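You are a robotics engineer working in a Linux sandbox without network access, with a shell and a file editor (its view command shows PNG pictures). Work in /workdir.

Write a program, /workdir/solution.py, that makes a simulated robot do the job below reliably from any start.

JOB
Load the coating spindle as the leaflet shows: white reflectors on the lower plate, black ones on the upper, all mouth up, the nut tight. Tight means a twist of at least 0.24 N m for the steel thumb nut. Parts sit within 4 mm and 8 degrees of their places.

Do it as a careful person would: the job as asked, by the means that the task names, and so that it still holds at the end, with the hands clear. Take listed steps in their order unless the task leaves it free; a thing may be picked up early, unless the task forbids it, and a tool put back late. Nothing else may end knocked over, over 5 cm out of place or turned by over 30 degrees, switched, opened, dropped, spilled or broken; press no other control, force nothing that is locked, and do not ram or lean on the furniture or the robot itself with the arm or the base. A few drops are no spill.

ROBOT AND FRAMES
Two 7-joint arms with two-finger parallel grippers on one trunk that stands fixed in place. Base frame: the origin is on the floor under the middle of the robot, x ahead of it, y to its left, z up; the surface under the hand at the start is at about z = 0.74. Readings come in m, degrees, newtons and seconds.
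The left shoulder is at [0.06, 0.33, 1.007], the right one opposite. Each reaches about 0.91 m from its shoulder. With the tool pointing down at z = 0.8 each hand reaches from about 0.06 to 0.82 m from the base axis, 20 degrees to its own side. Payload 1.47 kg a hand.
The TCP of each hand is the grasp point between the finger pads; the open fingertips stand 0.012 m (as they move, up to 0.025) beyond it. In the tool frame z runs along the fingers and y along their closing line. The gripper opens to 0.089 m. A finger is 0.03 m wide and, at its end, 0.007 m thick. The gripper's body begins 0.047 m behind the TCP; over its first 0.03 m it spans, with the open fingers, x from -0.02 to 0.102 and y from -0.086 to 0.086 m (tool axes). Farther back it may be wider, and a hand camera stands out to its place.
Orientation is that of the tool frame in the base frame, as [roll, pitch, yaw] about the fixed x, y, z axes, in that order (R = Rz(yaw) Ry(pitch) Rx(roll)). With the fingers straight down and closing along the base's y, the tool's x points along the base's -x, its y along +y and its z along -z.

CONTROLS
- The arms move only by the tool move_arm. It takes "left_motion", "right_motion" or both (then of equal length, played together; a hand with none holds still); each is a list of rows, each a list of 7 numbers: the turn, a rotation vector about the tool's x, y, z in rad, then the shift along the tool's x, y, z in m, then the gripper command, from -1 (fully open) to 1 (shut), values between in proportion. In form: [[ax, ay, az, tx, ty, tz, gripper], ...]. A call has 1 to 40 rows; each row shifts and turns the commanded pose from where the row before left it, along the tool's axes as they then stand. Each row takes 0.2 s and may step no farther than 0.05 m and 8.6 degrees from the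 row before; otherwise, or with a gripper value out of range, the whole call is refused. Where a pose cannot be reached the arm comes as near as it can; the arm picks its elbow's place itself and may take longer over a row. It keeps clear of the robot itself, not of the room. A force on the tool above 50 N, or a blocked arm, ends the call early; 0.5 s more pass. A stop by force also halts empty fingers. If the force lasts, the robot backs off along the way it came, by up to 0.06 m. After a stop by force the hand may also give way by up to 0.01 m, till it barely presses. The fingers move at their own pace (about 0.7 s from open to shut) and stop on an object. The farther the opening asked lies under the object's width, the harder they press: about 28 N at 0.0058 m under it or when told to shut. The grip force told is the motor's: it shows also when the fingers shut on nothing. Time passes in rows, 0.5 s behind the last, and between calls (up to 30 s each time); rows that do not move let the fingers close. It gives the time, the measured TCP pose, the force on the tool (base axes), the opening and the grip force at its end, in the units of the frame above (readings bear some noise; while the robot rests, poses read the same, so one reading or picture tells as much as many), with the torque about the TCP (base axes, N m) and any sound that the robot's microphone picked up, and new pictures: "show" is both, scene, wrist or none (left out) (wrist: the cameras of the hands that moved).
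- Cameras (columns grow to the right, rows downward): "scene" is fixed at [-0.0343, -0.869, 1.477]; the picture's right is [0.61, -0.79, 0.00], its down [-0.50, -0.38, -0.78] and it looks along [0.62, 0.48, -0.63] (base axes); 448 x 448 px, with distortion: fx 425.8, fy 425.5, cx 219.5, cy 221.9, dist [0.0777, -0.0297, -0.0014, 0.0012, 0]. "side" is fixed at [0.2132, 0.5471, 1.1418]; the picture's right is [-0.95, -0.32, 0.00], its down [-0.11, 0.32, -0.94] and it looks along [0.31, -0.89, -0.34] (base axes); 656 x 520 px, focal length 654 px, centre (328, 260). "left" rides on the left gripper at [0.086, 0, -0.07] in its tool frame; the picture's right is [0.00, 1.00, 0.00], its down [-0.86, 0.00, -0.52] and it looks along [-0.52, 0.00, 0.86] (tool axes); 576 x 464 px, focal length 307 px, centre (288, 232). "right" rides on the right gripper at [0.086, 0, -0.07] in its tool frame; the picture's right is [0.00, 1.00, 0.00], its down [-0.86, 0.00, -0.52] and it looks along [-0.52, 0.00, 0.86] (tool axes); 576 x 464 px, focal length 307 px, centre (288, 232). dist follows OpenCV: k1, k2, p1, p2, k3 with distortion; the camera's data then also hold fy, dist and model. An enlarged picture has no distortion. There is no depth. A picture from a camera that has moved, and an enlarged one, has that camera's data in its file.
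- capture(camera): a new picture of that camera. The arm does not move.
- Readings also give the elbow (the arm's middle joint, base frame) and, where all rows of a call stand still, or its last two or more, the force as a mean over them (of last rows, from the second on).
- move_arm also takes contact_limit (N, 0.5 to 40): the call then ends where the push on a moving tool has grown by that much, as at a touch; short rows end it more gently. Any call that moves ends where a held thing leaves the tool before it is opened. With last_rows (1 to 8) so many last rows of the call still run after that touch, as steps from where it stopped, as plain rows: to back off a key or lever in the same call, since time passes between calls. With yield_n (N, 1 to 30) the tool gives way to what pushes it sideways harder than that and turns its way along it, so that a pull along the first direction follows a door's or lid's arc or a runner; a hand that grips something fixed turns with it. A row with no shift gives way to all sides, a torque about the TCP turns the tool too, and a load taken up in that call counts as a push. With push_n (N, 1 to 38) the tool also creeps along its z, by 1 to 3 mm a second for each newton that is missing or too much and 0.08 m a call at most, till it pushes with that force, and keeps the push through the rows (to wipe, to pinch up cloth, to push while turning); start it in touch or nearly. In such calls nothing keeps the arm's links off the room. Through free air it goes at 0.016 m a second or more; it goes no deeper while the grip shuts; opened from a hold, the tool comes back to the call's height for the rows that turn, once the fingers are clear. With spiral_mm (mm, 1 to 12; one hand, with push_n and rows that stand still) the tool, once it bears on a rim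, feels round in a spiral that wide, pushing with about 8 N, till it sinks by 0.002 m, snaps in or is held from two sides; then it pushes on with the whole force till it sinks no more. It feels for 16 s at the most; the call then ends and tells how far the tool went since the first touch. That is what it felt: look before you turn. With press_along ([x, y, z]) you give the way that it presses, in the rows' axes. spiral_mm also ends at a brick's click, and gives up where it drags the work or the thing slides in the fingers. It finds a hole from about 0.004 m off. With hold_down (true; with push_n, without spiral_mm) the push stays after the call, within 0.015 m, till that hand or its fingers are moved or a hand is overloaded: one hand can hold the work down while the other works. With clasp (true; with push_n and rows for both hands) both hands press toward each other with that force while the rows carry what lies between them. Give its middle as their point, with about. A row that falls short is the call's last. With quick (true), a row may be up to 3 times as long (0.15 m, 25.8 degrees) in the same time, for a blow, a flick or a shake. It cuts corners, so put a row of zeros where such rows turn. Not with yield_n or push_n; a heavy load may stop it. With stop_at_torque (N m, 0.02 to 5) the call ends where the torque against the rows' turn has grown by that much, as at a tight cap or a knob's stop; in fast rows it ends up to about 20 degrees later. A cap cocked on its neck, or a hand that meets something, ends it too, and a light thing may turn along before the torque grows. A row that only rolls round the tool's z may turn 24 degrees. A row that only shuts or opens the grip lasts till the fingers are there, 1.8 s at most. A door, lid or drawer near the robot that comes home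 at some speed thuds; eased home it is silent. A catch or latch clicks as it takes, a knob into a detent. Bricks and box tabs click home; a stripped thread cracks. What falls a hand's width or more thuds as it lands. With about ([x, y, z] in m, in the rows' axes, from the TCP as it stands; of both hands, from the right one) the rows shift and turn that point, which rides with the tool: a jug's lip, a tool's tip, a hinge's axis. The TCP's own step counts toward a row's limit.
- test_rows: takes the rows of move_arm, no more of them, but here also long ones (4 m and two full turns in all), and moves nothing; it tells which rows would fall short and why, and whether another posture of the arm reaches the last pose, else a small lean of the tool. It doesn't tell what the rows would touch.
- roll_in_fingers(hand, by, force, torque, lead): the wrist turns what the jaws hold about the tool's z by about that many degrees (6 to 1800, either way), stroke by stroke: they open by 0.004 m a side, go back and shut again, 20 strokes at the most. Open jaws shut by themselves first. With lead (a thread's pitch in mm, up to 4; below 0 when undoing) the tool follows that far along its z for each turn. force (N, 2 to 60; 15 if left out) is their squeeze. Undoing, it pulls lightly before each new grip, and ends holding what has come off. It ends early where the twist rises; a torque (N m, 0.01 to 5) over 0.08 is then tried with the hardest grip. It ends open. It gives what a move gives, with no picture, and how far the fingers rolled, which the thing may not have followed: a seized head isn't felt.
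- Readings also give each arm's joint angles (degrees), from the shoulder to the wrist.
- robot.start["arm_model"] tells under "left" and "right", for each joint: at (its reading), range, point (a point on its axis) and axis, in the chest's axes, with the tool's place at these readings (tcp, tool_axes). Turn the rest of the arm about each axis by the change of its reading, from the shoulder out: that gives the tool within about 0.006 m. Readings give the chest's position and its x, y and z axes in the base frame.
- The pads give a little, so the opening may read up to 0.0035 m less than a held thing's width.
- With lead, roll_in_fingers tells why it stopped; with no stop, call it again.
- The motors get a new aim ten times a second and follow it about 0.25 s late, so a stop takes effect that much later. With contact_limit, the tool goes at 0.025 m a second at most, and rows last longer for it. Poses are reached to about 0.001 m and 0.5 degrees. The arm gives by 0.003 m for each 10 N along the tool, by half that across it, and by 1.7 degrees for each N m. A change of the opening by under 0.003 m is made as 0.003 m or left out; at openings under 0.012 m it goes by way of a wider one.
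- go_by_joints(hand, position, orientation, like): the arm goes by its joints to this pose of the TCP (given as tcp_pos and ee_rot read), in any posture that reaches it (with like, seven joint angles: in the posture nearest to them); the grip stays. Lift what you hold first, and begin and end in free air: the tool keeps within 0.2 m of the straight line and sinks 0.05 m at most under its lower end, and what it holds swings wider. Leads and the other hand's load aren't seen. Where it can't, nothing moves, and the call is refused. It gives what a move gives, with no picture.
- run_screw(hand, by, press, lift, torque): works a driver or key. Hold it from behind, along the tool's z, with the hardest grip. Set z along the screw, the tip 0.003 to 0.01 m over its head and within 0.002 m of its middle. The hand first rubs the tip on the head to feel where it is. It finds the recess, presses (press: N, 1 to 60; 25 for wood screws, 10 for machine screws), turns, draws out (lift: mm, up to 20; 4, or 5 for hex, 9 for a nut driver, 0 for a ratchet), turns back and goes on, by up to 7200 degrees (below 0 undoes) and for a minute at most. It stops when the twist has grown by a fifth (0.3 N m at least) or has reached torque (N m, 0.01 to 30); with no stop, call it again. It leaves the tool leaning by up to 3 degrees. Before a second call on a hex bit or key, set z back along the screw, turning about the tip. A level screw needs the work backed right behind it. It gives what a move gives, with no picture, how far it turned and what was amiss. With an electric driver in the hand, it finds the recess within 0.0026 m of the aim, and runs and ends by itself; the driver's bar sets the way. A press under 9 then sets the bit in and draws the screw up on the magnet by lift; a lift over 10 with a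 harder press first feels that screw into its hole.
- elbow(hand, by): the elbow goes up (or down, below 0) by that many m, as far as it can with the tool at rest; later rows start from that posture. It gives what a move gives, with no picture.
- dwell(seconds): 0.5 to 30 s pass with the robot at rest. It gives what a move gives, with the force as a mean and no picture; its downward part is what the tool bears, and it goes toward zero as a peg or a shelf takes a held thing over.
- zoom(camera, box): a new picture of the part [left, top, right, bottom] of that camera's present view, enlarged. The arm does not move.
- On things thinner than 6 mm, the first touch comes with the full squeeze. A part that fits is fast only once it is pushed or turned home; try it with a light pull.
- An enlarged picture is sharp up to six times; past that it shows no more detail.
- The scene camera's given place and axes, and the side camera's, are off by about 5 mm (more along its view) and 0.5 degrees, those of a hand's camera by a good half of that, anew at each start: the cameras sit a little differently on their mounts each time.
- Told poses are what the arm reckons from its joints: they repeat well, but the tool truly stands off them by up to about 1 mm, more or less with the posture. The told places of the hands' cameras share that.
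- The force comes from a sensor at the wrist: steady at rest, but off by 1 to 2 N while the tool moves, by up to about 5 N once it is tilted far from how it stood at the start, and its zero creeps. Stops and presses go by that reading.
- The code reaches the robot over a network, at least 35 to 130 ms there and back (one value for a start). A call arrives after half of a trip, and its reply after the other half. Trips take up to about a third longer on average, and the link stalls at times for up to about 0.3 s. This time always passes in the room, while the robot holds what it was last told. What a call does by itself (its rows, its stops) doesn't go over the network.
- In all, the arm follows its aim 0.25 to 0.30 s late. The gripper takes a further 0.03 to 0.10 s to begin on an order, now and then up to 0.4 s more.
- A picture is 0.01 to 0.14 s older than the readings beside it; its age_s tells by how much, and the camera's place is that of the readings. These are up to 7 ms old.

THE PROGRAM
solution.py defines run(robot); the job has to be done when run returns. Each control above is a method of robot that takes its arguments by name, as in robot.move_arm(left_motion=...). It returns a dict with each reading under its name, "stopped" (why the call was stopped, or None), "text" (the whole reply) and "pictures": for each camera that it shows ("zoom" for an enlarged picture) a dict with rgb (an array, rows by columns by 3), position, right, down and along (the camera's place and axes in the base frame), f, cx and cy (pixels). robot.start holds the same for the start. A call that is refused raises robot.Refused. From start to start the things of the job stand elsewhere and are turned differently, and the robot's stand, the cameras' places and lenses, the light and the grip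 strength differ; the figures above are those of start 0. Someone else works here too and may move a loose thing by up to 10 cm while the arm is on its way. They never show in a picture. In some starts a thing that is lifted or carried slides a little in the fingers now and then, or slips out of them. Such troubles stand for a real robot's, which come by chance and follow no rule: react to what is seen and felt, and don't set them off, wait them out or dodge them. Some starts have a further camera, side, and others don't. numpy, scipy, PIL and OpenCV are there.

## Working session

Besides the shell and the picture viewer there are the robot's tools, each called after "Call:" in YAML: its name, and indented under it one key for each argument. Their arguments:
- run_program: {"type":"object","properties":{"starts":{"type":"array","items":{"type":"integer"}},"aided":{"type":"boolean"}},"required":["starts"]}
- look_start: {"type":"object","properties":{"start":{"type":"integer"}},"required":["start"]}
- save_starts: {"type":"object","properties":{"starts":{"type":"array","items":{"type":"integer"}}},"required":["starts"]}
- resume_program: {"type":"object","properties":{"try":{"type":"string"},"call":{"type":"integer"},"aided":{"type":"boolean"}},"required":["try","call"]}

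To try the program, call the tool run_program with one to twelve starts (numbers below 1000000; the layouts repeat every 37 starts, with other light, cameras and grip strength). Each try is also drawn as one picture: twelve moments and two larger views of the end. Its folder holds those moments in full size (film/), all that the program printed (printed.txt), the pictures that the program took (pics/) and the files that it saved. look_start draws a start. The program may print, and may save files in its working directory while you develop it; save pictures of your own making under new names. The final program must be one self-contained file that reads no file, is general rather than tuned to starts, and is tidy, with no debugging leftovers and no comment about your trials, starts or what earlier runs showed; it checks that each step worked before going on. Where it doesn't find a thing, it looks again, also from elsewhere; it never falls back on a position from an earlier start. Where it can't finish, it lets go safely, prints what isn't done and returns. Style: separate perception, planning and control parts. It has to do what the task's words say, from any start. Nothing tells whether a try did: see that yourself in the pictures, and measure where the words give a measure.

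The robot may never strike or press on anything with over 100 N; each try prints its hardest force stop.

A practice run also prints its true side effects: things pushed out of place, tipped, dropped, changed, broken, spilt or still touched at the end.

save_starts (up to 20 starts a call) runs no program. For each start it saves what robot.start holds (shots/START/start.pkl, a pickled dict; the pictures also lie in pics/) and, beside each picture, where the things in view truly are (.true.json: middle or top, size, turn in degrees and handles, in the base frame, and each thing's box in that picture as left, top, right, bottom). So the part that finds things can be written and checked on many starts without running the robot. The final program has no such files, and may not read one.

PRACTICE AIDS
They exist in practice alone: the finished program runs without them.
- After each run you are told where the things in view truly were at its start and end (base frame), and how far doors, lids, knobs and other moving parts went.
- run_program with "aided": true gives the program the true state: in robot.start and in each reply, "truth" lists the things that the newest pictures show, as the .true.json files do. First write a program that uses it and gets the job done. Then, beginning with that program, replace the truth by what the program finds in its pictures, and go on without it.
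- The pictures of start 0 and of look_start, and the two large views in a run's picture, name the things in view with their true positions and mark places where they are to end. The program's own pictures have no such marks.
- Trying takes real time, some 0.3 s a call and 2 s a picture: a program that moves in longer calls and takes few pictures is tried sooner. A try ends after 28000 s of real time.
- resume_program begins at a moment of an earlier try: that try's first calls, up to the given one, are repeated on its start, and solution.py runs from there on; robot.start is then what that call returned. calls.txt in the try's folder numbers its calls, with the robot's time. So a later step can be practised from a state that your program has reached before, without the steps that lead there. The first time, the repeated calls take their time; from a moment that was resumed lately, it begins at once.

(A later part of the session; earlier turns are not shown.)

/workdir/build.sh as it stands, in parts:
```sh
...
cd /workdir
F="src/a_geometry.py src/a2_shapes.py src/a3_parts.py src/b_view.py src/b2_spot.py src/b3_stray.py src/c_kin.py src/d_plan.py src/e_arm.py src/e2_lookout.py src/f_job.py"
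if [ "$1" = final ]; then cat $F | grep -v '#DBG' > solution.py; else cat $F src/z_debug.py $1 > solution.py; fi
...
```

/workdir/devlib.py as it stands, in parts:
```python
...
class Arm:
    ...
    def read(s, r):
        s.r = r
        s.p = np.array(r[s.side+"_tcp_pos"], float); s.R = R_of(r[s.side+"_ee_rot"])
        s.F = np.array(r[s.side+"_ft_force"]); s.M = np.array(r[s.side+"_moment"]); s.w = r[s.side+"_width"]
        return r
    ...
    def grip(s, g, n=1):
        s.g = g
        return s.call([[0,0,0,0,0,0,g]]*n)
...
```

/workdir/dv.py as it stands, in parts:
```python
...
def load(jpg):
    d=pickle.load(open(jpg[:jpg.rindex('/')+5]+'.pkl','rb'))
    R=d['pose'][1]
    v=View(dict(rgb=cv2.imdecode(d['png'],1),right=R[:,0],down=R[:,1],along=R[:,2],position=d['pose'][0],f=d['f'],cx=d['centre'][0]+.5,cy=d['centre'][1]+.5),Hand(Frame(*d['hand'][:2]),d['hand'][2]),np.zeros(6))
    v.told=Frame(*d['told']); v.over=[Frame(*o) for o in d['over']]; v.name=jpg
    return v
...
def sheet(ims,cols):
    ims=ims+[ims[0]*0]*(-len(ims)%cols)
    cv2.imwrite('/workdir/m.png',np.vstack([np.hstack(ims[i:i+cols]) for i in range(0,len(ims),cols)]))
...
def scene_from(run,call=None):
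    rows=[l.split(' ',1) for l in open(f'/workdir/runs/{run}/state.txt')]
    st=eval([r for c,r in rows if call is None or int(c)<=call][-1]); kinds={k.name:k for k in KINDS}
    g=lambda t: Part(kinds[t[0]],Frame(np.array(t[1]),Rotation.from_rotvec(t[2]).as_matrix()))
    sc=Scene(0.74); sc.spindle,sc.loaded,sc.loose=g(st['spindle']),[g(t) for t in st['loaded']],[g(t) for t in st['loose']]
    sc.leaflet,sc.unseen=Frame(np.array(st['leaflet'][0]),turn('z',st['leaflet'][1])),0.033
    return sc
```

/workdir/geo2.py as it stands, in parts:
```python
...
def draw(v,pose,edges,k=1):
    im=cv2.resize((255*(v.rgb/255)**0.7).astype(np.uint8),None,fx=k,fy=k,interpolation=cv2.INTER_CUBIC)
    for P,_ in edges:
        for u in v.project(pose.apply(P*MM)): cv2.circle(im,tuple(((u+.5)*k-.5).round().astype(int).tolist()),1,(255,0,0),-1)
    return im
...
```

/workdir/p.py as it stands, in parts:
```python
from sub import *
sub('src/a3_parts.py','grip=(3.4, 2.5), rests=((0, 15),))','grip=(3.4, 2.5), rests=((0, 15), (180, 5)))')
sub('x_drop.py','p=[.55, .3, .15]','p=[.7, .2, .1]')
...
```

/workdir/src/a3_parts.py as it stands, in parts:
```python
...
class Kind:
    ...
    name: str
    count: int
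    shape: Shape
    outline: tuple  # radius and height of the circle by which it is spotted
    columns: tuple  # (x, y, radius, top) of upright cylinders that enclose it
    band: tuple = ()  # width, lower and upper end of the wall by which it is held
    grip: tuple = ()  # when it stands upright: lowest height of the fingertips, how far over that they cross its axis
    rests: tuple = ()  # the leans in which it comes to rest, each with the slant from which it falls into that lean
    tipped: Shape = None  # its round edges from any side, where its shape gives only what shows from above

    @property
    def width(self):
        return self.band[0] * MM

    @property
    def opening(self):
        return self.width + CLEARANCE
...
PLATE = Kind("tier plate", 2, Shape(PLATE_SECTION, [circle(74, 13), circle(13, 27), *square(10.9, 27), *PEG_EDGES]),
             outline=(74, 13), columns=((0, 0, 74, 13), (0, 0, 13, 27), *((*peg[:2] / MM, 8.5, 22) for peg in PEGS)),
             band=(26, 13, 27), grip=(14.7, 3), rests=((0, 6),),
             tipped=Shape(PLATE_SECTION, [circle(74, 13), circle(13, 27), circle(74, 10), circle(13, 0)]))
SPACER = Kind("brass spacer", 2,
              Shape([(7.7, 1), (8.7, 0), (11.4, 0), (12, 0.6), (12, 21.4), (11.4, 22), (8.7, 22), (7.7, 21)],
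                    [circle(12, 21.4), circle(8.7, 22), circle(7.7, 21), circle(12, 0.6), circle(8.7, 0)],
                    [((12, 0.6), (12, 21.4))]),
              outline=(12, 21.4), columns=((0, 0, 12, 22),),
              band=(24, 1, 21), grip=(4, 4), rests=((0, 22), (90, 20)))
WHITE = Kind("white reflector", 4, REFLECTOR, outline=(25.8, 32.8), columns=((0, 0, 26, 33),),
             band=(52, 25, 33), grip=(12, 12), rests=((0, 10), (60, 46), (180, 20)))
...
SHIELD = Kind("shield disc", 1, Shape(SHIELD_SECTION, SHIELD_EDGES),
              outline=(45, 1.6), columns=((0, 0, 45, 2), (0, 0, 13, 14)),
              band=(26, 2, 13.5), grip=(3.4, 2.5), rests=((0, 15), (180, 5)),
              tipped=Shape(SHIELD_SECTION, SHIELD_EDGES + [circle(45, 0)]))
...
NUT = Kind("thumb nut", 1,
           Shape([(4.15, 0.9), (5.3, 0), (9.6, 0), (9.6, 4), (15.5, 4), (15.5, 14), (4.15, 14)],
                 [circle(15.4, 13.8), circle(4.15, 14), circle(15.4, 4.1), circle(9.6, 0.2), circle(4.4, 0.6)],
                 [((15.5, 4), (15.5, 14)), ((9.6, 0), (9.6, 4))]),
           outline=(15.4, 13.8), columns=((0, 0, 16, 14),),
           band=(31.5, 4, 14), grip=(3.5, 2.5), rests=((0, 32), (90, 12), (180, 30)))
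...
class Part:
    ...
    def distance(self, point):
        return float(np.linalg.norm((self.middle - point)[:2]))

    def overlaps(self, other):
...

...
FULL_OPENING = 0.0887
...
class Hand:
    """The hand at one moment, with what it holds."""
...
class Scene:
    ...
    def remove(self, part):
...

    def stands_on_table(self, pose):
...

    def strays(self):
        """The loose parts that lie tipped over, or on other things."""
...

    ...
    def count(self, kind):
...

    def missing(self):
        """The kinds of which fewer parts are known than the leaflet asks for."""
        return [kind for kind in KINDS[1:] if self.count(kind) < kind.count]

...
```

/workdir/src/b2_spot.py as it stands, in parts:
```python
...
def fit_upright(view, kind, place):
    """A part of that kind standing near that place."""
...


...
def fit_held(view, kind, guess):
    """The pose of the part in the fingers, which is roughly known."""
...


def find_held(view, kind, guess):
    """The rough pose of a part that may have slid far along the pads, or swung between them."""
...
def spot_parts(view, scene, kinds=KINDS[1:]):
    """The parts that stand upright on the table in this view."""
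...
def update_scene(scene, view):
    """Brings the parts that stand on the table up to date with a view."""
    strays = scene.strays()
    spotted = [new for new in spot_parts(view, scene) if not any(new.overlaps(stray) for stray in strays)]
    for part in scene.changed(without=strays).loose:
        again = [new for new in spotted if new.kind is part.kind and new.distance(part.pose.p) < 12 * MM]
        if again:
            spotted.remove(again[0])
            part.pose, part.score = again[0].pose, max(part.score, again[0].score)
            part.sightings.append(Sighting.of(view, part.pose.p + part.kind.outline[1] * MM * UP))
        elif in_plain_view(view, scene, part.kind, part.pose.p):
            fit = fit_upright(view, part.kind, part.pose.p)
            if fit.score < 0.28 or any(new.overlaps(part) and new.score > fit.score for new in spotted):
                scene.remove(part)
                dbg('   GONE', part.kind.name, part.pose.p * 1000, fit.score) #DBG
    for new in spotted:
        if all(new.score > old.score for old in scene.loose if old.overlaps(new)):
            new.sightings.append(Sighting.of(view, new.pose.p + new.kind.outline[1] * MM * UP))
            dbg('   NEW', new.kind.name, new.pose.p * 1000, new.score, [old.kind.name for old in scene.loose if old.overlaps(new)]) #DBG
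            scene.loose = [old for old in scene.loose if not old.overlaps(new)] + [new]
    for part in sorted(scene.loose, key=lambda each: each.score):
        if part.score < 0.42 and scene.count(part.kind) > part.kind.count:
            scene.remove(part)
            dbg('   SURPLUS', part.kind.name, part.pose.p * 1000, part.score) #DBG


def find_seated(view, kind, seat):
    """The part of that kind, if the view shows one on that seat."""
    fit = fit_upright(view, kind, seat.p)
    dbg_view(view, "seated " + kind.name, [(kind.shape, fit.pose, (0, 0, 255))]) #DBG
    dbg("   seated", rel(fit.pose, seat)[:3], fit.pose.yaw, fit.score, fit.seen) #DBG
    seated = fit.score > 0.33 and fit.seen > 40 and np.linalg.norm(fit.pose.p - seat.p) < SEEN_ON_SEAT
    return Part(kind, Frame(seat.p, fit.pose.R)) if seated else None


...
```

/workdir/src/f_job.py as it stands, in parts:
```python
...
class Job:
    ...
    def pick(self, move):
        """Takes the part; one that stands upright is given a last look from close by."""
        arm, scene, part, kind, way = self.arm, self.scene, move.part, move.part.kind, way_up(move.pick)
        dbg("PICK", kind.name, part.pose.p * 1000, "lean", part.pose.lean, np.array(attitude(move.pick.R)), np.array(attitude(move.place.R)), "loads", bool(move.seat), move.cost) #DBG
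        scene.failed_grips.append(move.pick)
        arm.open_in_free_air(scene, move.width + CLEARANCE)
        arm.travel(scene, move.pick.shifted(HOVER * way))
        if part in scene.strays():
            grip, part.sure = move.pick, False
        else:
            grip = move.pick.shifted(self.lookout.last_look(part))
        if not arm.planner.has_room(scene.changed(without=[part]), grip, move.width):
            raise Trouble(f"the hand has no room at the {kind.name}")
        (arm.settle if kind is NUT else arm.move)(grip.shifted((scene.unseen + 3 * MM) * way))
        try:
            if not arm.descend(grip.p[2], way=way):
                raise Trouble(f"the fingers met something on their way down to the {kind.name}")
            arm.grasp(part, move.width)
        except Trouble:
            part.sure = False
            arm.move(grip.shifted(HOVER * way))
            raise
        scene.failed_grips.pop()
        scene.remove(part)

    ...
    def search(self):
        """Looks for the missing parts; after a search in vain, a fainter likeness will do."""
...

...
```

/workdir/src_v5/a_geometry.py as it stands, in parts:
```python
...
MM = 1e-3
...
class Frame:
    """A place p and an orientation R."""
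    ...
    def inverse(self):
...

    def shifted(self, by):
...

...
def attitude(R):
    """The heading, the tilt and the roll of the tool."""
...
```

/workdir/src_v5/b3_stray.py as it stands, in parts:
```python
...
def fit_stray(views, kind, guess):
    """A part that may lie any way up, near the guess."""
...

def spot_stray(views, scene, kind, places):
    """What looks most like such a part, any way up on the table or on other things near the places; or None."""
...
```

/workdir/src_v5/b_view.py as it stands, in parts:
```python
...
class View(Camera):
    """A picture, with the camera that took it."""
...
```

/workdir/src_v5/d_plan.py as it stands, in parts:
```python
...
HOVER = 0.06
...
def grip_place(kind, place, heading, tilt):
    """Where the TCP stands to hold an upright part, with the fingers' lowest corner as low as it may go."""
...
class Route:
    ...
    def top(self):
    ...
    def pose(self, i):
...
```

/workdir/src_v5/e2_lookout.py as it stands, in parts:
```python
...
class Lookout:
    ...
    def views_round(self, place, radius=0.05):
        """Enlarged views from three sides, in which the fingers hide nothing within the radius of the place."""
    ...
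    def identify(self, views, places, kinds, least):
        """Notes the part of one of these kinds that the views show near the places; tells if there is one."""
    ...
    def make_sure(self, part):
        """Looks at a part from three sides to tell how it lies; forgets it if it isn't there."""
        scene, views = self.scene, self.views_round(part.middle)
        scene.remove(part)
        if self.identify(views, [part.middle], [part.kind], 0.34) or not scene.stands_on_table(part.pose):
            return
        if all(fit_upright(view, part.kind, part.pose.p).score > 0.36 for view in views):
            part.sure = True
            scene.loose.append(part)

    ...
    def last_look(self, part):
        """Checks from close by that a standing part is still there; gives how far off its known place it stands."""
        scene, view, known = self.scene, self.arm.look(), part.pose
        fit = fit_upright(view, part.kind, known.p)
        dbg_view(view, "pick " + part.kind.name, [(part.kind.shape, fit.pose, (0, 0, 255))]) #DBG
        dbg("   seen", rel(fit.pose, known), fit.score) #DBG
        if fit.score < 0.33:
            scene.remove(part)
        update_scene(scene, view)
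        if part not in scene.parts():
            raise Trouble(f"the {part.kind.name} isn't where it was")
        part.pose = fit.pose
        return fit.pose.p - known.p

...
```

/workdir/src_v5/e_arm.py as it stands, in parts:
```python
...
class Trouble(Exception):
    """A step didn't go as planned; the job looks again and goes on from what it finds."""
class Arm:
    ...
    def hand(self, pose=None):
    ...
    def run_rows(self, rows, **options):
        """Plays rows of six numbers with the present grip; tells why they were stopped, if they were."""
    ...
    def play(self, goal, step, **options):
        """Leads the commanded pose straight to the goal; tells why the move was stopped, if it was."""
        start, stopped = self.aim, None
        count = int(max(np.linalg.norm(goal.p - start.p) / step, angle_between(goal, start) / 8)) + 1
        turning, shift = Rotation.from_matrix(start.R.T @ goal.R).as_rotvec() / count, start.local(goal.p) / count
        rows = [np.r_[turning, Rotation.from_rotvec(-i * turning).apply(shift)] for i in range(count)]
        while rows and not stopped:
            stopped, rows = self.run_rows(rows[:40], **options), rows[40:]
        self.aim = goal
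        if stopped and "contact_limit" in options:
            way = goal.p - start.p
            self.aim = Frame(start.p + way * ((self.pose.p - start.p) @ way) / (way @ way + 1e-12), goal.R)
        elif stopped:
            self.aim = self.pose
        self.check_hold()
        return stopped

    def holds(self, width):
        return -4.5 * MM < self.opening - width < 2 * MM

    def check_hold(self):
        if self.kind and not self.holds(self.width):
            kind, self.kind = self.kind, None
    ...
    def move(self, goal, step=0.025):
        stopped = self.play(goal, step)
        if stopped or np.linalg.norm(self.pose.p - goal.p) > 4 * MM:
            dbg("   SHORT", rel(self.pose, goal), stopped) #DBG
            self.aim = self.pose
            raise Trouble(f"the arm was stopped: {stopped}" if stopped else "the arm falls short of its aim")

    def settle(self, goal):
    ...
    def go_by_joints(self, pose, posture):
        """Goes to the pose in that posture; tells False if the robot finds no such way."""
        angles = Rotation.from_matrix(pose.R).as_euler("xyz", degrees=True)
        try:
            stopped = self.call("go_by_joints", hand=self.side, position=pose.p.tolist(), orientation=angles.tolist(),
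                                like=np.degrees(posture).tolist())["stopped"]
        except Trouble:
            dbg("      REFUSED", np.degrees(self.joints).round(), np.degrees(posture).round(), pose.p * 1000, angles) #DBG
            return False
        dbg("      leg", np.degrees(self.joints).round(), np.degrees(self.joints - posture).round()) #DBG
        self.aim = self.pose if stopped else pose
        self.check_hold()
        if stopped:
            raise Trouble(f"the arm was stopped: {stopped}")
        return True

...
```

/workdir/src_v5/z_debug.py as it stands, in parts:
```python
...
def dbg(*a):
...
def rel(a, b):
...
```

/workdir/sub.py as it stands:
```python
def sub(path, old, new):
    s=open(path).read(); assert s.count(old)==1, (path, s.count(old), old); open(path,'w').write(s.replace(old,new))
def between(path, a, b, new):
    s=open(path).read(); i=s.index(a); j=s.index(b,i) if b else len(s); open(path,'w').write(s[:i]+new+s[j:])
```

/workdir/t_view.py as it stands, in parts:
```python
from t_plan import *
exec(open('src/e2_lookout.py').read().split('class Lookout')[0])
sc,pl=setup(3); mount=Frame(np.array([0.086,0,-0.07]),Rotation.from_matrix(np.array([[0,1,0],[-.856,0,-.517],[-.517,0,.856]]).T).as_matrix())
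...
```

View /workdir/m.png

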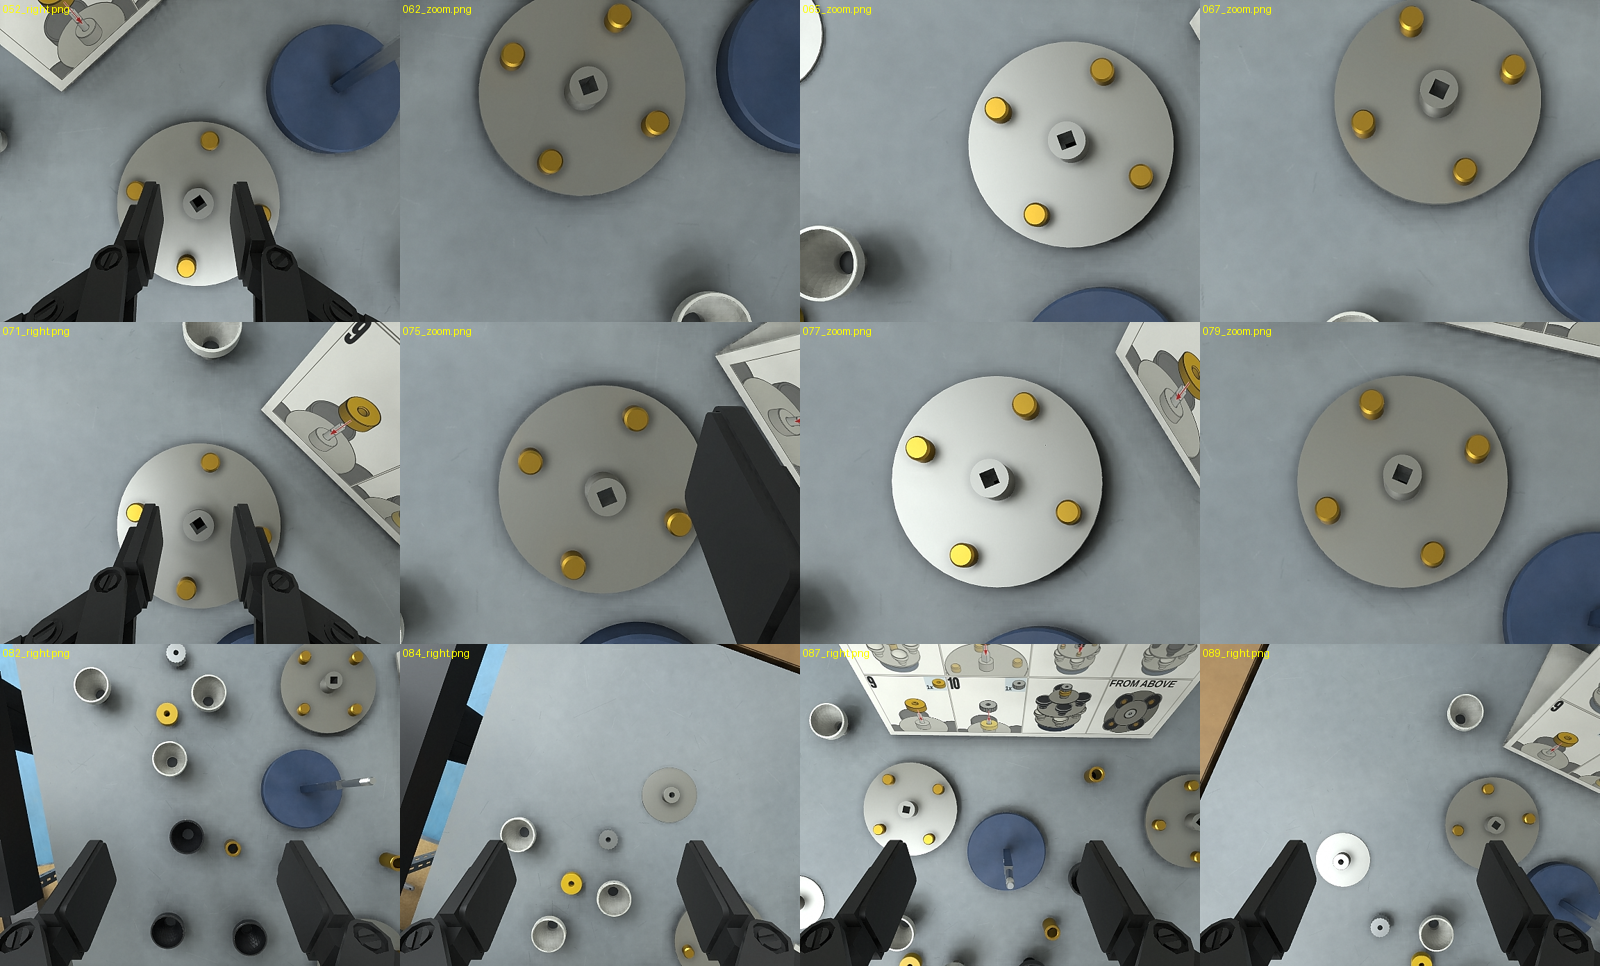

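```bash
cd /workdir && cat > rp.py <<'E'
from dv import *
import dv,json
def pic(run,name,mount,opening=FULL_OPENING):
    d=json.load(open(f'/workdir/runs/{run}/pics/{name}.json')); d['rgb']=cv2.imread(f'/workdir/runs/{run}/pics/{name}.png')[...,::-1]
    told=View(d,None,np.zeros(6)).told
    M=Frame(np.array([0.086,0,-0.07]),Rotation.from_matrix(np.c_[[0,1,0],[-.857,0,-.515],[-.515,0,.857]]).as_matrix())
    v=View(d,Hand(told@M.inverse(),opening),mount); v.name='runs/'+name; return v
E
cat > t_133.py <<'E'
from rp import *
dv.dbg=print
m=np.r_[np.array([2.42,1.27,1.97])*MM,np.radians([.09,-.17,-.11])]
sc=scene_from('031_start133',30)
run='030_start133'
for n,o in (('052_right',.04),('071_right',.04),('082_right',.0887),('087_right',.0887),('089_right',.0887)):
    v=pic(run,n,m,o)
    print(n,[(p.kind.name,(p.pose.p[:2]*1000).round(),round(float(p.score),2)) for p in spot_parts(v,sc) if p.distance([.71,-.18,0])<.06], 'plate alone',[round(float(p.score),2) for p in spot_parts(v,sc,[PLATE])], 'fit',fit_upright(v,PLATE,np.array([.727,-.187,.74])).score)
E
python3 t_133.py
```

```text
052_right [('thumb nut', array([ 677., -173.]), 0.46)] plate alone [] fit 0.10056055430154431
071_right [('thumb nut', array([ 727., -186.]), 0.46)] plate alone [] fit 0.5651426233697026
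082_right [('tier plate', array([ 727., -186.]), 0.58)] plate alone [0.58] fit 0.5753179774390106
087_right [('tier plate', array([ 727., -186.]), 0.57)] plate alone [0.57] fit 0.5672181477069789
089_right [('tier plate', array([ 727., -187.]), 0.55)] plate alone [0.55] fit 0.5551363631108983
```

```bash
cd /workdir && cat > t_133b.py <<'E'
from rp import *
m=np.r_[np.array([2.42,1.27,1.97])*MM,np.radians([.09,-.17,-.11])]
sc=scene_from('031_start133',30)
sc.loose=[p for p in sc.loose if p.distance([.676,-.173,0])>.02 and p.kind is not NUT]
run='030_start133'
for names,at in ((('062_zoom','065_zoom','067_zoom'),[.676,-.173,.753]),(('075_zoom','077_zoom','079_zoom'),[.727,-.186,.747])):
    V=[pic(run,n,m) for n in names]
    for k in (NUT,PLATE,SHIELD,SPACER,WHITE):
        p=spot_stray(V,sc,k,[np.array(at)])
        print(names[0],k.name,p and (p.middle*1000,round(p.pose.lean),round(p.score,2),round(fit_stray(V,k,p.pose).score,2)))
E
python3 t_133b.py
```

```text
062_zoom thumb nut None
062_zoom tier plate (array([ 721.87, -185.18,  754.47]), 6, np.float64(0.35), np.float64(0.75))
062_zoom shield disc None
062_zoom brass spacer (array([ 679.68, -218.55,  749.61]), 5, np.float64(0.48), np.float64(0.42))
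062_zoom white reflector None
075_zoom thumb nut (array([ 728.81, -186.43,  751.09]), 1, np.float64(0.44), np.float64(0.36))
075_zoom tier plate (array([ 727.2 , -186.46,  753.63]), 0, np.float64(0.64), np.float64(0.74))
075_zoom shield disc None
075_zoom brass spacer (array([ 682.36, -219.26,  753.18]), 0, np.float64(0.4), np.float64(0.33))
075_zoom white reflector None
```

```bash
cd /workdir && python3 - <<'E'
from sub import *
sub('src/a3_parts.py','''    def missing(self):''','''    def has_too_many(self, kind):
        return self.count(kind) > kind.count

    def missing(self):''')
sub('src/b2_spot.py','''    strays = scene.strays()
    spotted =''','''    strays = [part for part in scene.strays() if not scene.has_too_many(part.kind)]
    spotted =''')
sub('src/b2_spot.py','''        if all(new.score > old.score for old in scene.loose if old.overlaps(new)):
''','''        rivals = [old for old in scene.loose if old.overlaps(new)]
        if all(new.score > max(old.score, fit_upright(view, old.kind, old.pose.p).score) for old in rivals):
''')
sub('src/b2_spot.py','''[old for old in scene.loose if not old.overlaps(new)] + [new]''','''[old for old in scene.loose if old not in rivals] + [new]''')
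sub('src/b2_spot.py','''scene.count(part.kind) > part.kind.count:''','''scene.has_too_many(part.kind):''')
sub('src/e2_lookout.py','''        """Looks at a part from three sides to tell how it lies; forgets it if it isn't there."""
        scene, views = self.scene, self.views_round(part.middle)
        scene.remove(part)
        if self.identify(views, [part.middle], [part.kind], 0.34) or not scene.stands_on_table(part.pose):
''','''        """Looks at a part from three sides to tell what it is and how it lies; forgets it if it isn't there."""
        scene, views = self.scene, self.views_round(part.middle)
        scene.remove(part)
        kinds = {part.kind, *scene.missing()}
        if self.identify(views, [part.middle], kinds, 0.34) or not scene.stands_on_table(part.pose):
''')
sub('src/f_job.py','''            part.sure = False
            arm.move(grip.shifted(HOVER * way))
''','''            part.sure = False
            if scene.has_too_many(kind):
                scene.remove(part)
            arm.move(grip.shifted(HOVER * way))
''')
E
grep -a -B6 -A6 "SHORT" runs/031_start133/log.txt | sed -E 's/ +/ /g' | cut -c1-220; grep -ac SHORT runs/02[89]*/log.txt | grep -v ":0"
```

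```text
 220.3 #155 PICK white reflector [858.96 -70.85 740. ] lean 0.00 [20. 35. 0.] [30. 35. 0.] loads True 4.42
 220.3 #155 travel 24 top 929.69 to [852.35 -73.26 838.85] [20. 35. 0.]
 222.6 #156 leg [ 5. 20. -1. 97. -1. 61. 17.] [ 1. -0. -1. -0. 0. 0. -0.]
 224.3 #157 leg [18. 66. 0. 50. 2. 29. -4.] [ 0. 0. -0. -1. -0. 1. 0.]
 224.3 #158 view 44 pick white reflector
 224.3 #158 seen [-0.45 -0.16 -0. 0. 0. 2.44] 0.71
 226.1 #159 SHORT [ 1.1 -0.09 4.15 -0.05 -0.34 -0.12] None
 226.1 #159 TROUBLE the arm falls short of its aim
 227.1 #160 travel 18 top 988.10 to [ 678.12 -181.13 988.1 ] [-45.89 30. 0. ]
 228.0 #161 SHORT [-1.3 0.1 -4.2 -0.03 0.31 0.06] None
 228.0 #161 travel 35 top 988.10 to [ 669.63 -494.29 988.1 ] [44.11 30. 0. ]
 231.1 #163 leg [-19. 26. 3. 90. 32. 51. -75.] [-1. -0. 1. 0. -0. -0. 0.]
 232.1 #164 leg [-25. 22. 2. 91. 32. 59. -82.] [-0. -0. 0. -0. -0. -0. 0.]
 232.1 #165 view 45 close
 232.1 #165 travel 17 top 988.50 to [ 501.67 -361.66 988.1 ] [44.11 30. 0. ]
 234.0 #166 leg [-13. -16. -1. 137. 35. 48. -79.] [-1. 0. 1. -0. 0. 0. -0.]
--
 586.5 #406 TRUTH lot ring [ 470. -185. 798.] yaw 107.00 tilt 0 from tcp [-0.81 0.67 20.4 ]
 588.1 #407 TEXT ['heard: thud', 'stopped (right hand): the held thing left the tool; the commanded pose is now the measured one']
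 588.1 #407 TRUTH lot ring [ 587. -245. 745.] yaw 60.00 tilt 0 from tcp [-11.21 -23.2 155.64]
 588.1 #407 leg [ 8. 18. -1. 106. -0. 56. -0.] [ 6. -4. -1. 12. -0. -8. 0.]
 588.1 #407 TROUBLE the lot ring has left the fingers
 588.1 #407 SEARCH ['lot ring']
 589.1 #408 SHORT [-2.4 5.7 -2.47 0.18 0.13 0.6 ] None
 591.6 #410 travel 10 top 988.10 to [ 702.34 -327.43 988.1 ] [ 0. 30. 0.]
 593.2 #411 leg [ 3. 14. -3. 108. 2. 28. -1.] [ 3. 0. -3. 0. 2. -0. -1.]
 593.2 #412 view 138 survey
 593.2 #412 NEW lot ring [ 588. -244.46 740. ] 0.51 []
 593.2 #412 hints [(0.3, array([ 701., -299.])), (0.3, array([ 835., -373.])), (0.16, array([ 782., -341.])), (0.15, array([ 828., -317.]))]
 593.2 #412 hints [(0.3, array([ 701., -299.])), (0.3, array([ 835., -373.])), (0.16, array([ 782., -341.])), (0.15, array([ 828., -317.]))]
```

```bash
cd /workdir && python3 - <<'E'
from sub import *
sub('src/e_arm.py','''        elif stopped:
            self.aim = self.pose
        self.check_hold()
        return stopped
''','''        elif stopped:
            self.come_to_rest()
        self.check_hold()
        return stopped

    def come_to_rest(self):
        """After a stop, takes the pose in which the arm settles as the commanded one."""
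        self.run_rows(np.zeros((1, 6)))
        self.aim = self.pose
''')
sub('src/e_arm.py','''        stopped = self.play(goal, step)
        if stopped or np.linalg.norm(self.pose.p - goal.p) > 4 * MM:
            dbg("   SHORT", rel(self.pose, goal), stopped) #DBG
            self.aim = self.pose
            raise Trouble(f"the arm was stopped: {stopped}" if stopped else "the arm falls short of its aim")
''','''        """Goes straight to the goal; an arm that lags is given a moment more."""
        for _ in range(2):
            if stopped := self.play(goal, step):
                raise Trouble(f"the arm was stopped: {stopped}")
            if np.linalg.norm(self.pose.p - goal.p) < 4 * MM:
                return
            dbg("   SHORT", rel(self.pose, goal)) #DBG
        self.aim = self.pose
        raise Trouble("the arm falls short of its aim")
''')
sub('src/e_arm.py','''        self.aim = self.pose if stopped else pose
        self.check_hold()
''','''        self.aim = pose
        if stopped:
            self.come_to_rest()
        self.check_hold()
''')
E
python3 - <<'E'
import re,glob,collections,numpy as np
D=collections.defaultdict(list)
for d in sorted(glob.glob('/workdir/runs/02[789]_start*')+glob.glob('/workdir/runs/031*')):
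    L=open(d+'/log.txt',errors='ignore').read().split('\n')
    for i,l in enumerate(L):
        for tag in ('held','seated','seen'):
            if f'   {tag} [' in l:
                k=re.sub(r'.*view \d+ (held|seated|pick) ','',L[i-1]); w=l.split()
                if tag=='held' and i+2<len(L) and '   held [' in L[i+2]: continue
                D[tag,k].append(float(w[-1] if tag=='seen' else w[-2]))
for k,v in sorted(D.items()): print(k,len(v),np.sort(v)[:6],np.median(v))
E
grep -n "zoom" runs/030_start130/calls.txt | head -12 | tr '\n' ';'; ls runs/030_start130/pics/*.png | sed 's/.*\///' | head -40 | tr '\n' ' '
```

```text
('held', 'black reflector') 80 [0.52 0.53 0.55 0.55 0.56 0.56] 0.62
('held', 'brass spacer') 46 [0.57 0.58 0.59 0.59 0.6  0.61] 0.68
('held', 'lot ring') 20 [0.57 0.58 0.6  0.61 0.63 0.63] 0.675
('held', 'shield disc') 21 [0.55 0.56 0.56 0.56 0.57 0.57] 0.61
('held', 'thumb nut') 24 [0.43 0.52 0.54 0.54 0.54 0.54] 0.56
('held', 'tier plate') 42 [0.35 0.38 0.41 0.41 0.42 0.42] 0.51
('held', 'white reflector') 88 [0.5 0.5 0.5 0.5 0.5 0.5] 0.59
('seated', 'black reflector') 440 [0.13 0.14 0.14 0.15 0.18 0.18] 0.58
('seated', 'brass spacer') 40 [0.41 0.41 0.42 0.44 0.44 0.45] 0.535
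('seated', 'lot ring') 18 [0.56 0.57 0.57 0.58 0.59 0.6 ] 0.61
('seated', 'shield disc') 19 [0.52 0.53 0.53 0.56 0.57 0.58] 0.62
('seated', 'tier plate') 40 [0.39 0.42 0.42 0.43 0.43 0.47] 0.52
('seated', 'white reflector') 461 [0.11 0.14 0.15 0.16 0.16 0.16] 0.62
('seen', 'black reflector') 89 [0.44 0.45 0.46 0.46 0.46 0.47] 0.54
('seen', 'brass spacer') 48 [0.44 0.47 0.48 0.52 0.52 0.52] 0.61
('seen', 'lot ring') 23 [0.61 0.63 0.65 0.66 0.67 0.68] 0.7
('seen', 'shield disc') 21 [0.46 0.46 0.48 0.49 0.5  0.5 ] 0.52
('seen', 'thumb nut') 33 [0.45 0.48 0.5  0.51 0.53 0.55] 0.63
('seen', 'tier plate') 45 [0.17 0.46 0.47 0.47 0.5  0.51] 0.58
('seen', 'white reflector') 98 [0.52 0.52 0.53 0.54 0.55 0.56] 0.68
17:17 35.3 s zoom;20:20 40.6 s zoom;23:23 45.1 s zoom;26:26 49.1 s zoom;51:51 85.1 s zoom;53:53 89.3 s zoom;55:55 91.9 s zoom;90:90 148.4 s zoom;110:110 180.0 s zoom;112:112 184.3 s zoom;114:114 186.3 s zoom;128:128 219.3 s zoom;000_left.png 000_right.png 000_scene.png 000_side.png 005_right.png 007_right.png 009_right.png 012_right.png 015_right.png 017_right.png 020_right.png 021_zoom.png 024_right.png 025_zoom.png 027_right.png 028_zoom.png 031_right.png 032_zoom.png 037_right.png 048_right.png 049_right.png 050_right.png 063_zoom.png 065_zoom.png 068_zoom.png 072_right.png 082_right.png 083_right.png 084_right.png 092_right.png 099_right.png 114_zoom.png 121_right.png 129_right.png 137_zoom.png 140_zoom.png 142_zoom.png 144_right.png 147_right.png 149_right.png 
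```

```bash
cd /workdir && cat > t_hp.py <<'E'
from rp import *
import re
rows=[]
for d in sorted(glob.glob('runs/02[789]_start*')+glob.glob('runs/031*')):
    L=open(d+'/log.txt',errors='ignore').read().split('\n')
    for i,l in enumerate(L):
        if '   held [' in l and 'tier plate' in L[i-1]:
            n=int(re.search(r'view (\d+)',L[i-1])[1]); rows.append((float(l.split()[-2]),glob.glob(f'{d}/v{n:03d}_*.jpg')[0]))
rows.sort(); ims=[]; seen=set()
for s,f in rows:
    if f[5:16] in seen: continue
    seen.add(f[5:16]); v=load(f); print(s,f); ims.append(draw(v,PLATE.shape,v.over[0],k=1.2,gain=False))
    if len(ims)==3: break
ims.append(cv2.resize(cv2.imread('runs/030_start130/pics/048_right.png'),None,fx=1.2,fy=1.2))
sheet(ims,2)
E
python3 t_hp.py
```

```text
0.26 runs/028_start51/v017_held_tier_plate.jpg
0.28 runs/027_start13/v016_held_tier_plate.jpg
0.35 runs/029_start63/v023_held_tier_plate.jpg
```

View /workdir/m.png

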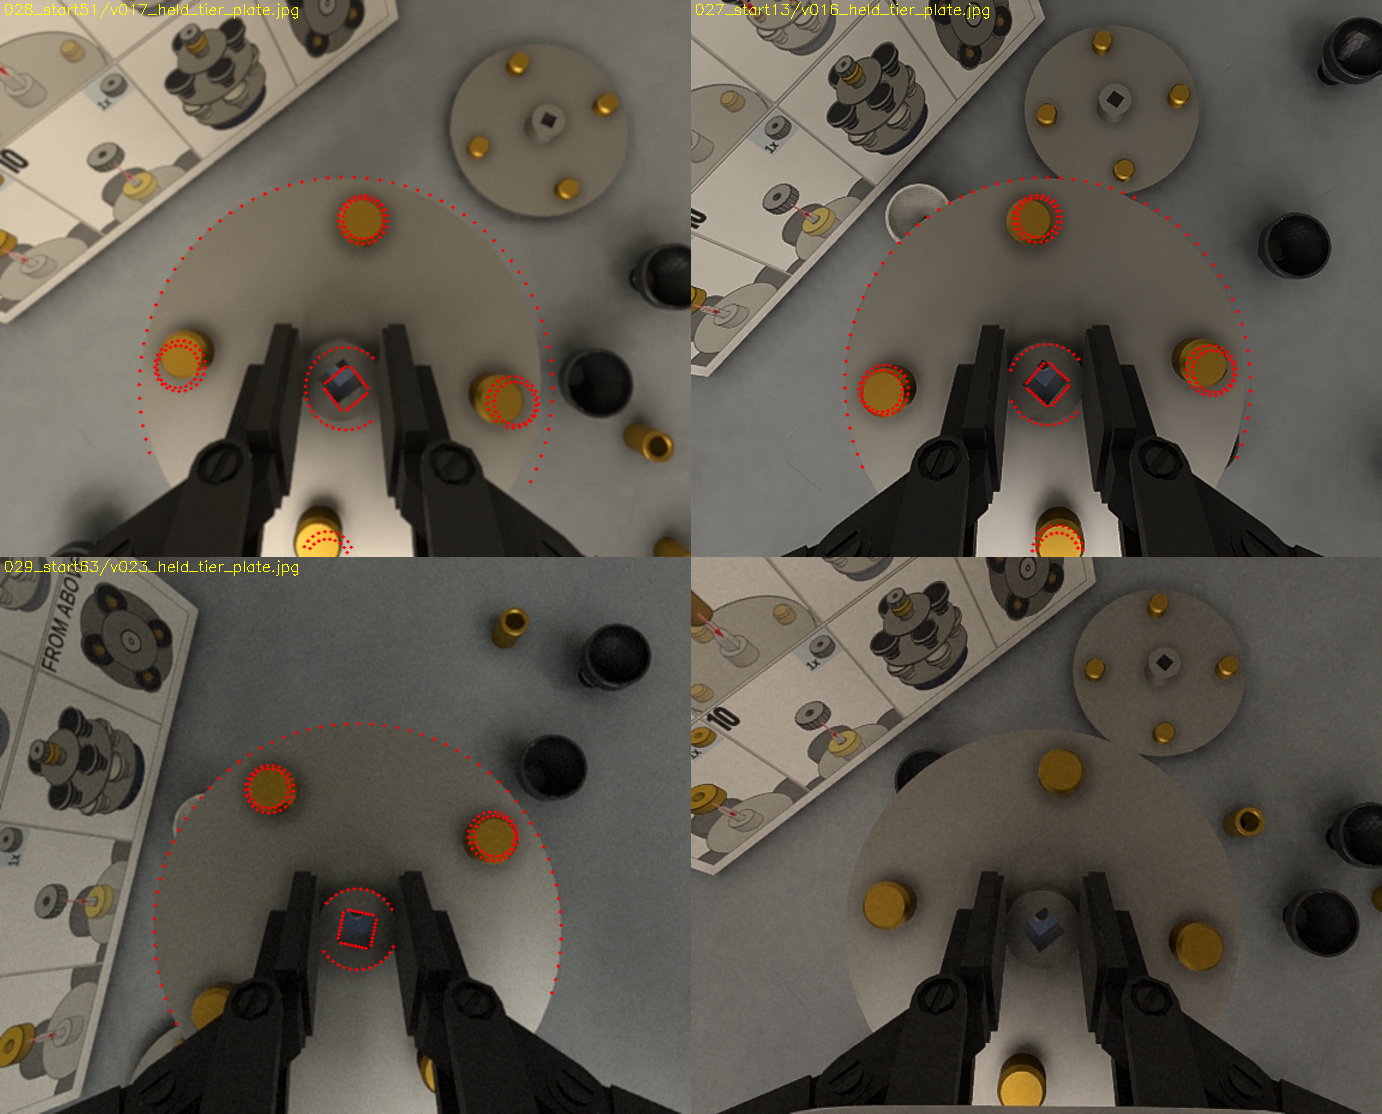

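```bash
cd /workdir && cat > t_130.py <<'E'
from rp import *
for n in ('048_right','049_right','050_right','082_right','083_right','084_right'):
    v=pic('030_start130',n,np.zeros(6),0.026); h,t,_=attitude(v.hand.pose.R)
    t=round(t); foot=v.hand.pose.p-(grip_place(PLATE,np.zeros(3),h,np.array(float(t))))
    p=find_held(v,PLATE,Frame(foot)); f=fit_held(v,PLATE,p); f=fit_held(v,PLATE,f.pose)
    print(n,t,(f.pose.p-foot)*1000,f.pose.lean,f.score)
E
python3 t_130.py
```

```text
048_right 35 [ 0.78 -2.24 -6.47] 1.9858162861978024 0.28884732196442287
049_right 35 [ 0.83 -2.   -6.8 ] 2.1077647100556183 0.2926359098527881
050_right 35 [ 0.87 -1.65 -7.5 ] 1.779094475011019 0.2710926126584555
082_right 35 [ 2.14  0.19 -7.07] 1.0830131788633068 0.2908368859161262
083_right 35 [ 2.15  0.44 -7.08] 0.2438080571501066 0.2684233750575777
084_right 35 [ 2.03 -0.18 -5.87] 0.4235620435806288 0.3067577495867107
```

```bash
cd /workdir && python3 - <<'E'
from sub import *
sub('src/a3_parts.py','''    tipped: Shape = None''','''    faintest: float = 0.33  # the least edge score at which it counts as seen where it is expected
    tipped: Shape = None''')
sub('src/a3_parts.py','''grip=(14.7, 3), rests=((0, 6),),''','''grip=(14.7, 3), rests=((0, 6),), faintest=0.24,''')
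sub('src/b2_spot.py','seated = fit.score > 0.33 and','seated = fit.score > kind.faintest and')
sub('src/e2_lookout.py','''        if fit.score < 0.33:
            scene.remove(part)''','''        if fit.score < part.kind.faintest:
            scene.remove(part)''')
sub('src/e2_lookout.py','''        if fit.score < 0.33:
            raise Trouble(f"the {kind.name} can't''','''        if fit.score < kind.faintest:
            raise Trouble(f"the {kind.name} can't''')
sub('src/e2_lookout.py','''        if fit.score < 0.33:
            self.scene.remove(nut)''','''        if fit.score < NUT.faintest:
            self.scene.remove(nut)''')
E
./build.sh
cat > t_q.py <<'E'
import cv2,numpy as np,glob,sys
R=[]
for f in glob.glob('runs/030_start*/pics/000_right.png')+glob.glob('runs/028_start*/pics/000_right.png')+glob.glob('shots/[2-9]??/pics/*right.png'):
    im=cv2.imread(f).astype(np.float32); top=im[:290]
    s=np.sqrt(top); sm=cv2.GaussianBlur(s,(0,0),.9); g=np.linalg.norm(cv2.Sobel(sm,-1,1,0),axis=2)
    R.append((np.percentile(g,40),np.median(top),f.split('/')[1]))
for r in sorted(R)[::-1][:int(sys.argv[1])]: print('%.3f %3d %s'%r,end=' | ')
E
python3 t_q.py 24
```

```text
2204 solution.py
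0.359  97 030_start130 | 0.321  98 030_start123 | 0.320 100 028_start63 | 0.306 100 030_start112 | 0.293 124 030_start117 | 0.283  95 030_start136 | 0.281  92 028_start67 | 0.280 106 028_start61 | 0.278 100 028_start65 | 0.237  94 030_start127 | 0.226 121 028_start69 | 0.217 111 030_start141 | 0.215 100 028_start48 | 0.206 116 030_start114 | 0.196 105 028_start52 | 0.189 123 028_start70 | 0.187 113 030_start146 | 0.177 114 030_start120 | 0.170 119 028_start55 | 0.163 108 030_start143 | 0.155 129 030_start133 | 0.154 117 028_start60 | 0.151 123 028_start51 | 0.137 101 028_start47 | 
```

Call:
save_starts:
  starts: [200,201,202,203,204,205,206,207,208,209,210,211,212,213,214,215,216,217,218,219]

```text
shots/200: start.pkl, pics/000_scene.true.json, pics/000_right.true.json, pics/000_left.true.json, pics/000_side.true.json
shots/201: start.pkl, pics/000_scene.true.json, pics/000_right.true.json, pics/000_left.true.json, pics/000_side.true.json
shots/202: start.pkl, pics/000_scene.true.json, pics/000_right.true.json, pics/000_left.true.json, pics/000_side.true.json
shots/203: start.pkl, pics/000_scene.true.json, pics/000_right.true.json, pics/000_left.true.json, pics/000_side.true.json
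shots/204: start.pkl, pics/000_scene.true.json, pics/000_right.true.json, pics/000_left.true.json, pics/000_side.true.json
shots/205: start.pkl, pics/000_scene.true.json, pics/000_right.true.json, pics/000_left.true.json, pics/000_side.true.json
shots/206: start.pkl, pics/000_scene.true.json, pics/000_right.true.json, pics/000_left.true.json, pics/000_side.true.json
shots/207: start.pkl, pics/000_scene.true.json, pics/000_right.true.json, pics/000_left.true.json, pics/000_side.true.json
shots/208: start.pkl, pics/000_scene.true.json, pics/000_right.true.json, pics/000_left.true.json, pics/000_side.true.json
shots/209: start.pkl, pics/000_scene.true.json, pics/000_right.true.json, pics/000_left.true.json, pics/000_side.true.json
shots/210: start.pkl, pics/000_scene.true.json, pics/000_right.true.json, pics/000_left.true.json, pics/000_side.true.json
shots/211: start.pkl, pics/000_scene.true.json, pics/000_right.true.json, pics/000_left.true.json, pics/000_side.true.json
shots/212: start.pkl, pics/000_scene.true.json, pics/000_right.true.json, pics/000_left.true.json, pics/000_side.true.json
shots/213: start.pkl, pics/000_scene.true.json, pics/000_right.true.json, pics/000_left.true.json, pics/000_side.true.json
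shots/214: start.pkl, pics/000_scene.true.json, pics/000_right.true.json, pics/000_left.true.json, pics/000_side.true.json
shots/215: start.pkl, pics/000_scene.true.json, pics/000_right.true.json, pics/000_left.true.json, pics/000_side.true.json
shots/216: start.pkl, pics/000_scene.true.json, pics/000_right.true.json, pics/000_left.true.json, pics/000_side.true.json
shots/217: start.pkl, pics/000_scene.true.json, pics/000_right.true.json, pics/000_left.true.json, pics/000_side.true.json
shots/218: start.pkl, pics/000_scene.true.json, pics/000_right.true.json, pics/000_left.true.json, pics/000_side.true.json
shots/219: start.pkl, pics/000_scene.true.json, pics/000_right.true.json, pics/000_left.true.json, pics/000_side.true.json
```

Call:
save_starts:
  starts: [220,221,222,223,224,225,226,227,228,229,230,231,232,233,234,235,236,237,238,239]

```text
shots/220: start.pkl, pics/000_scene.true.json, pics/000_right.true.json, pics/000_left.true.json, pics/000_side.true.json
shots/221: start.pkl, pics/000_scene.true.json, pics/000_right.true.json, pics/000_left.true.json, pics/000_side.true.json
shots/222: start.pkl, pics/000_scene.true.json, pics/000_right.true.json, pics/000_left.true.json, pics/000_side.true.json
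shots/223: start.pkl, pics/000_scene.true.json, pics/000_right.true.json, pics/000_left.true.json, pics/000_side.true.json
shots/224: start.pkl, pics/000_scene.true.json, pics/000_right.true.json, pics/000_left.true.json, pics/000_side.true.json
shots/225: start.pkl, pics/000_scene.true.json, pics/000_right.true.json, pics/000_left.true.json, pics/000_side.true.json
shots/226: start.pkl, pics/000_scene.true.json, pics/000_right.true.json, pics/000_left.true.json, pics/000_side.true.json
shots/227: start.pkl, pics/000_scene.true.json, pics/000_right.true.json, pics/000_left.true.json, pics/000_side.true.json
shots/228: start.pkl, pics/000_scene.true.json, pics/000_right.true.json, pics/000_left.true.json, pics/000_side.true.json
shots/229: start.pkl, pics/000_scene.true.json, pics/000_right.true.json, pics/000_left.true.json, pics/000_side.true.json
shots/230: start.pkl, pics/000_scene.true.json, pics/000_right.true.json, pics/000_left.true.json, pics/000_side.true.json
shots/231: start.pkl, pics/000_scene.true.json, pics/000_right.true.json, pics/000_left.true.json, pics/000_side.true.json
shots/232: start.pkl, pics/000_scene.true.json, pics/000_right.true.json, pics/000_left.true.json, pics/000_side.true.json
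shots/233: start.pkl, pics/000_scene.true.json, pics/000_right.true.json, pics/000_left.true.json, pics/000_side.true.json
shots/234: start.pkl, pics/000_scene.true.json, pics/000_right.true.json, pics/000_left.true.json, pics/000_side.true.json
shots/235: start.pkl, pics/000_scene.true.json, pics/000_right.true.json, pics/000_left.true.json, pics/000_side.true.json
shots/236: start.pkl, pics/000_scene.true.json, pics/000_right.true.json, pics/000_left.true.json, pics/000_side.true.json
shots/237: start.pkl, pics/000_scene.true.json, pics/000_right.true.json, pics/000_left.true.json, pics/000_side.true.json
shots/238: start.pkl, pics/000_scene.true.json, pics/000_right.true.json, pics/000_left.true.json, pics/000_side.true.json
shots/239: start.pkl, pics/000_scene.true.json, pics/000_right.true.json, pics/000_left.true.json, pics/000_side.true.json
```

```bash
cd /workdir && python3 - <<'E'
import cv2,numpy as np,glob,pickle
R=[]
for f in glob.glob('runs/030_start130/pics/000_right.png')+glob.glob('shots/2[0-9][0-9]/pics/*right.png'):
    im=cv2.imread(f).astype(np.float32); top=im[:290]
    s=np.sqrt(top); sm=cv2.GaussianBlur(s,(0,0),.9); g=np.linalg.norm(cv2.Sobel(sm,-1,1,0),axis=2)
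    gr=im.mean(2); sharp=np.percentile(np.abs(cv2.Laplacian(cv2.GaussianBlur(gr,(0,0),.6),-1)),99.7)/np.percentile(np.abs(cv2.Laplacian(cv2.GaussianBlur(gr,(0,0),2),-1)),99.7)
    m=np.median(top.reshape(-1,3),0)
    R.append((np.percentile(g,40),np.median(top),sharp,np.log(m[2]/m[0]),f.split('/')[1][-3:]))
for k,name,sg in((0,'grain',-1),(1,'dark',1),(1,'bright',-1),(2,'blur',1),(3,'blue',1),(3,'red',-1)):
    print(name,' | '.join('%s %.2f'%(r[4],r[k]) for r in sorted(R,key=lambda r:sg*r[k])[:5]))
E
```

```text
grain 230 0.37 | 130 0.36 | 226 0.35 | 211 0.34 | 238 0.32
dark 207 85.00 | 221 90.00 | 202 91.00 | 226 92.00 | 220 95.00
bright 216 123.00 | 201 117.00 | 212 116.00 | 239 116.00 | 217 115.00
blur 207 3.63 | 209 3.76 | 203 3.83 | 229 3.85 | 204 3.99
blue 226 -0.17 | 211 -0.09 | 218 -0.09 | 205 -0.08 | 223 -0.08
red 220 0.12 | 213 0.11 | 130 0.09 | 212 0.09 | 219 0.08
```

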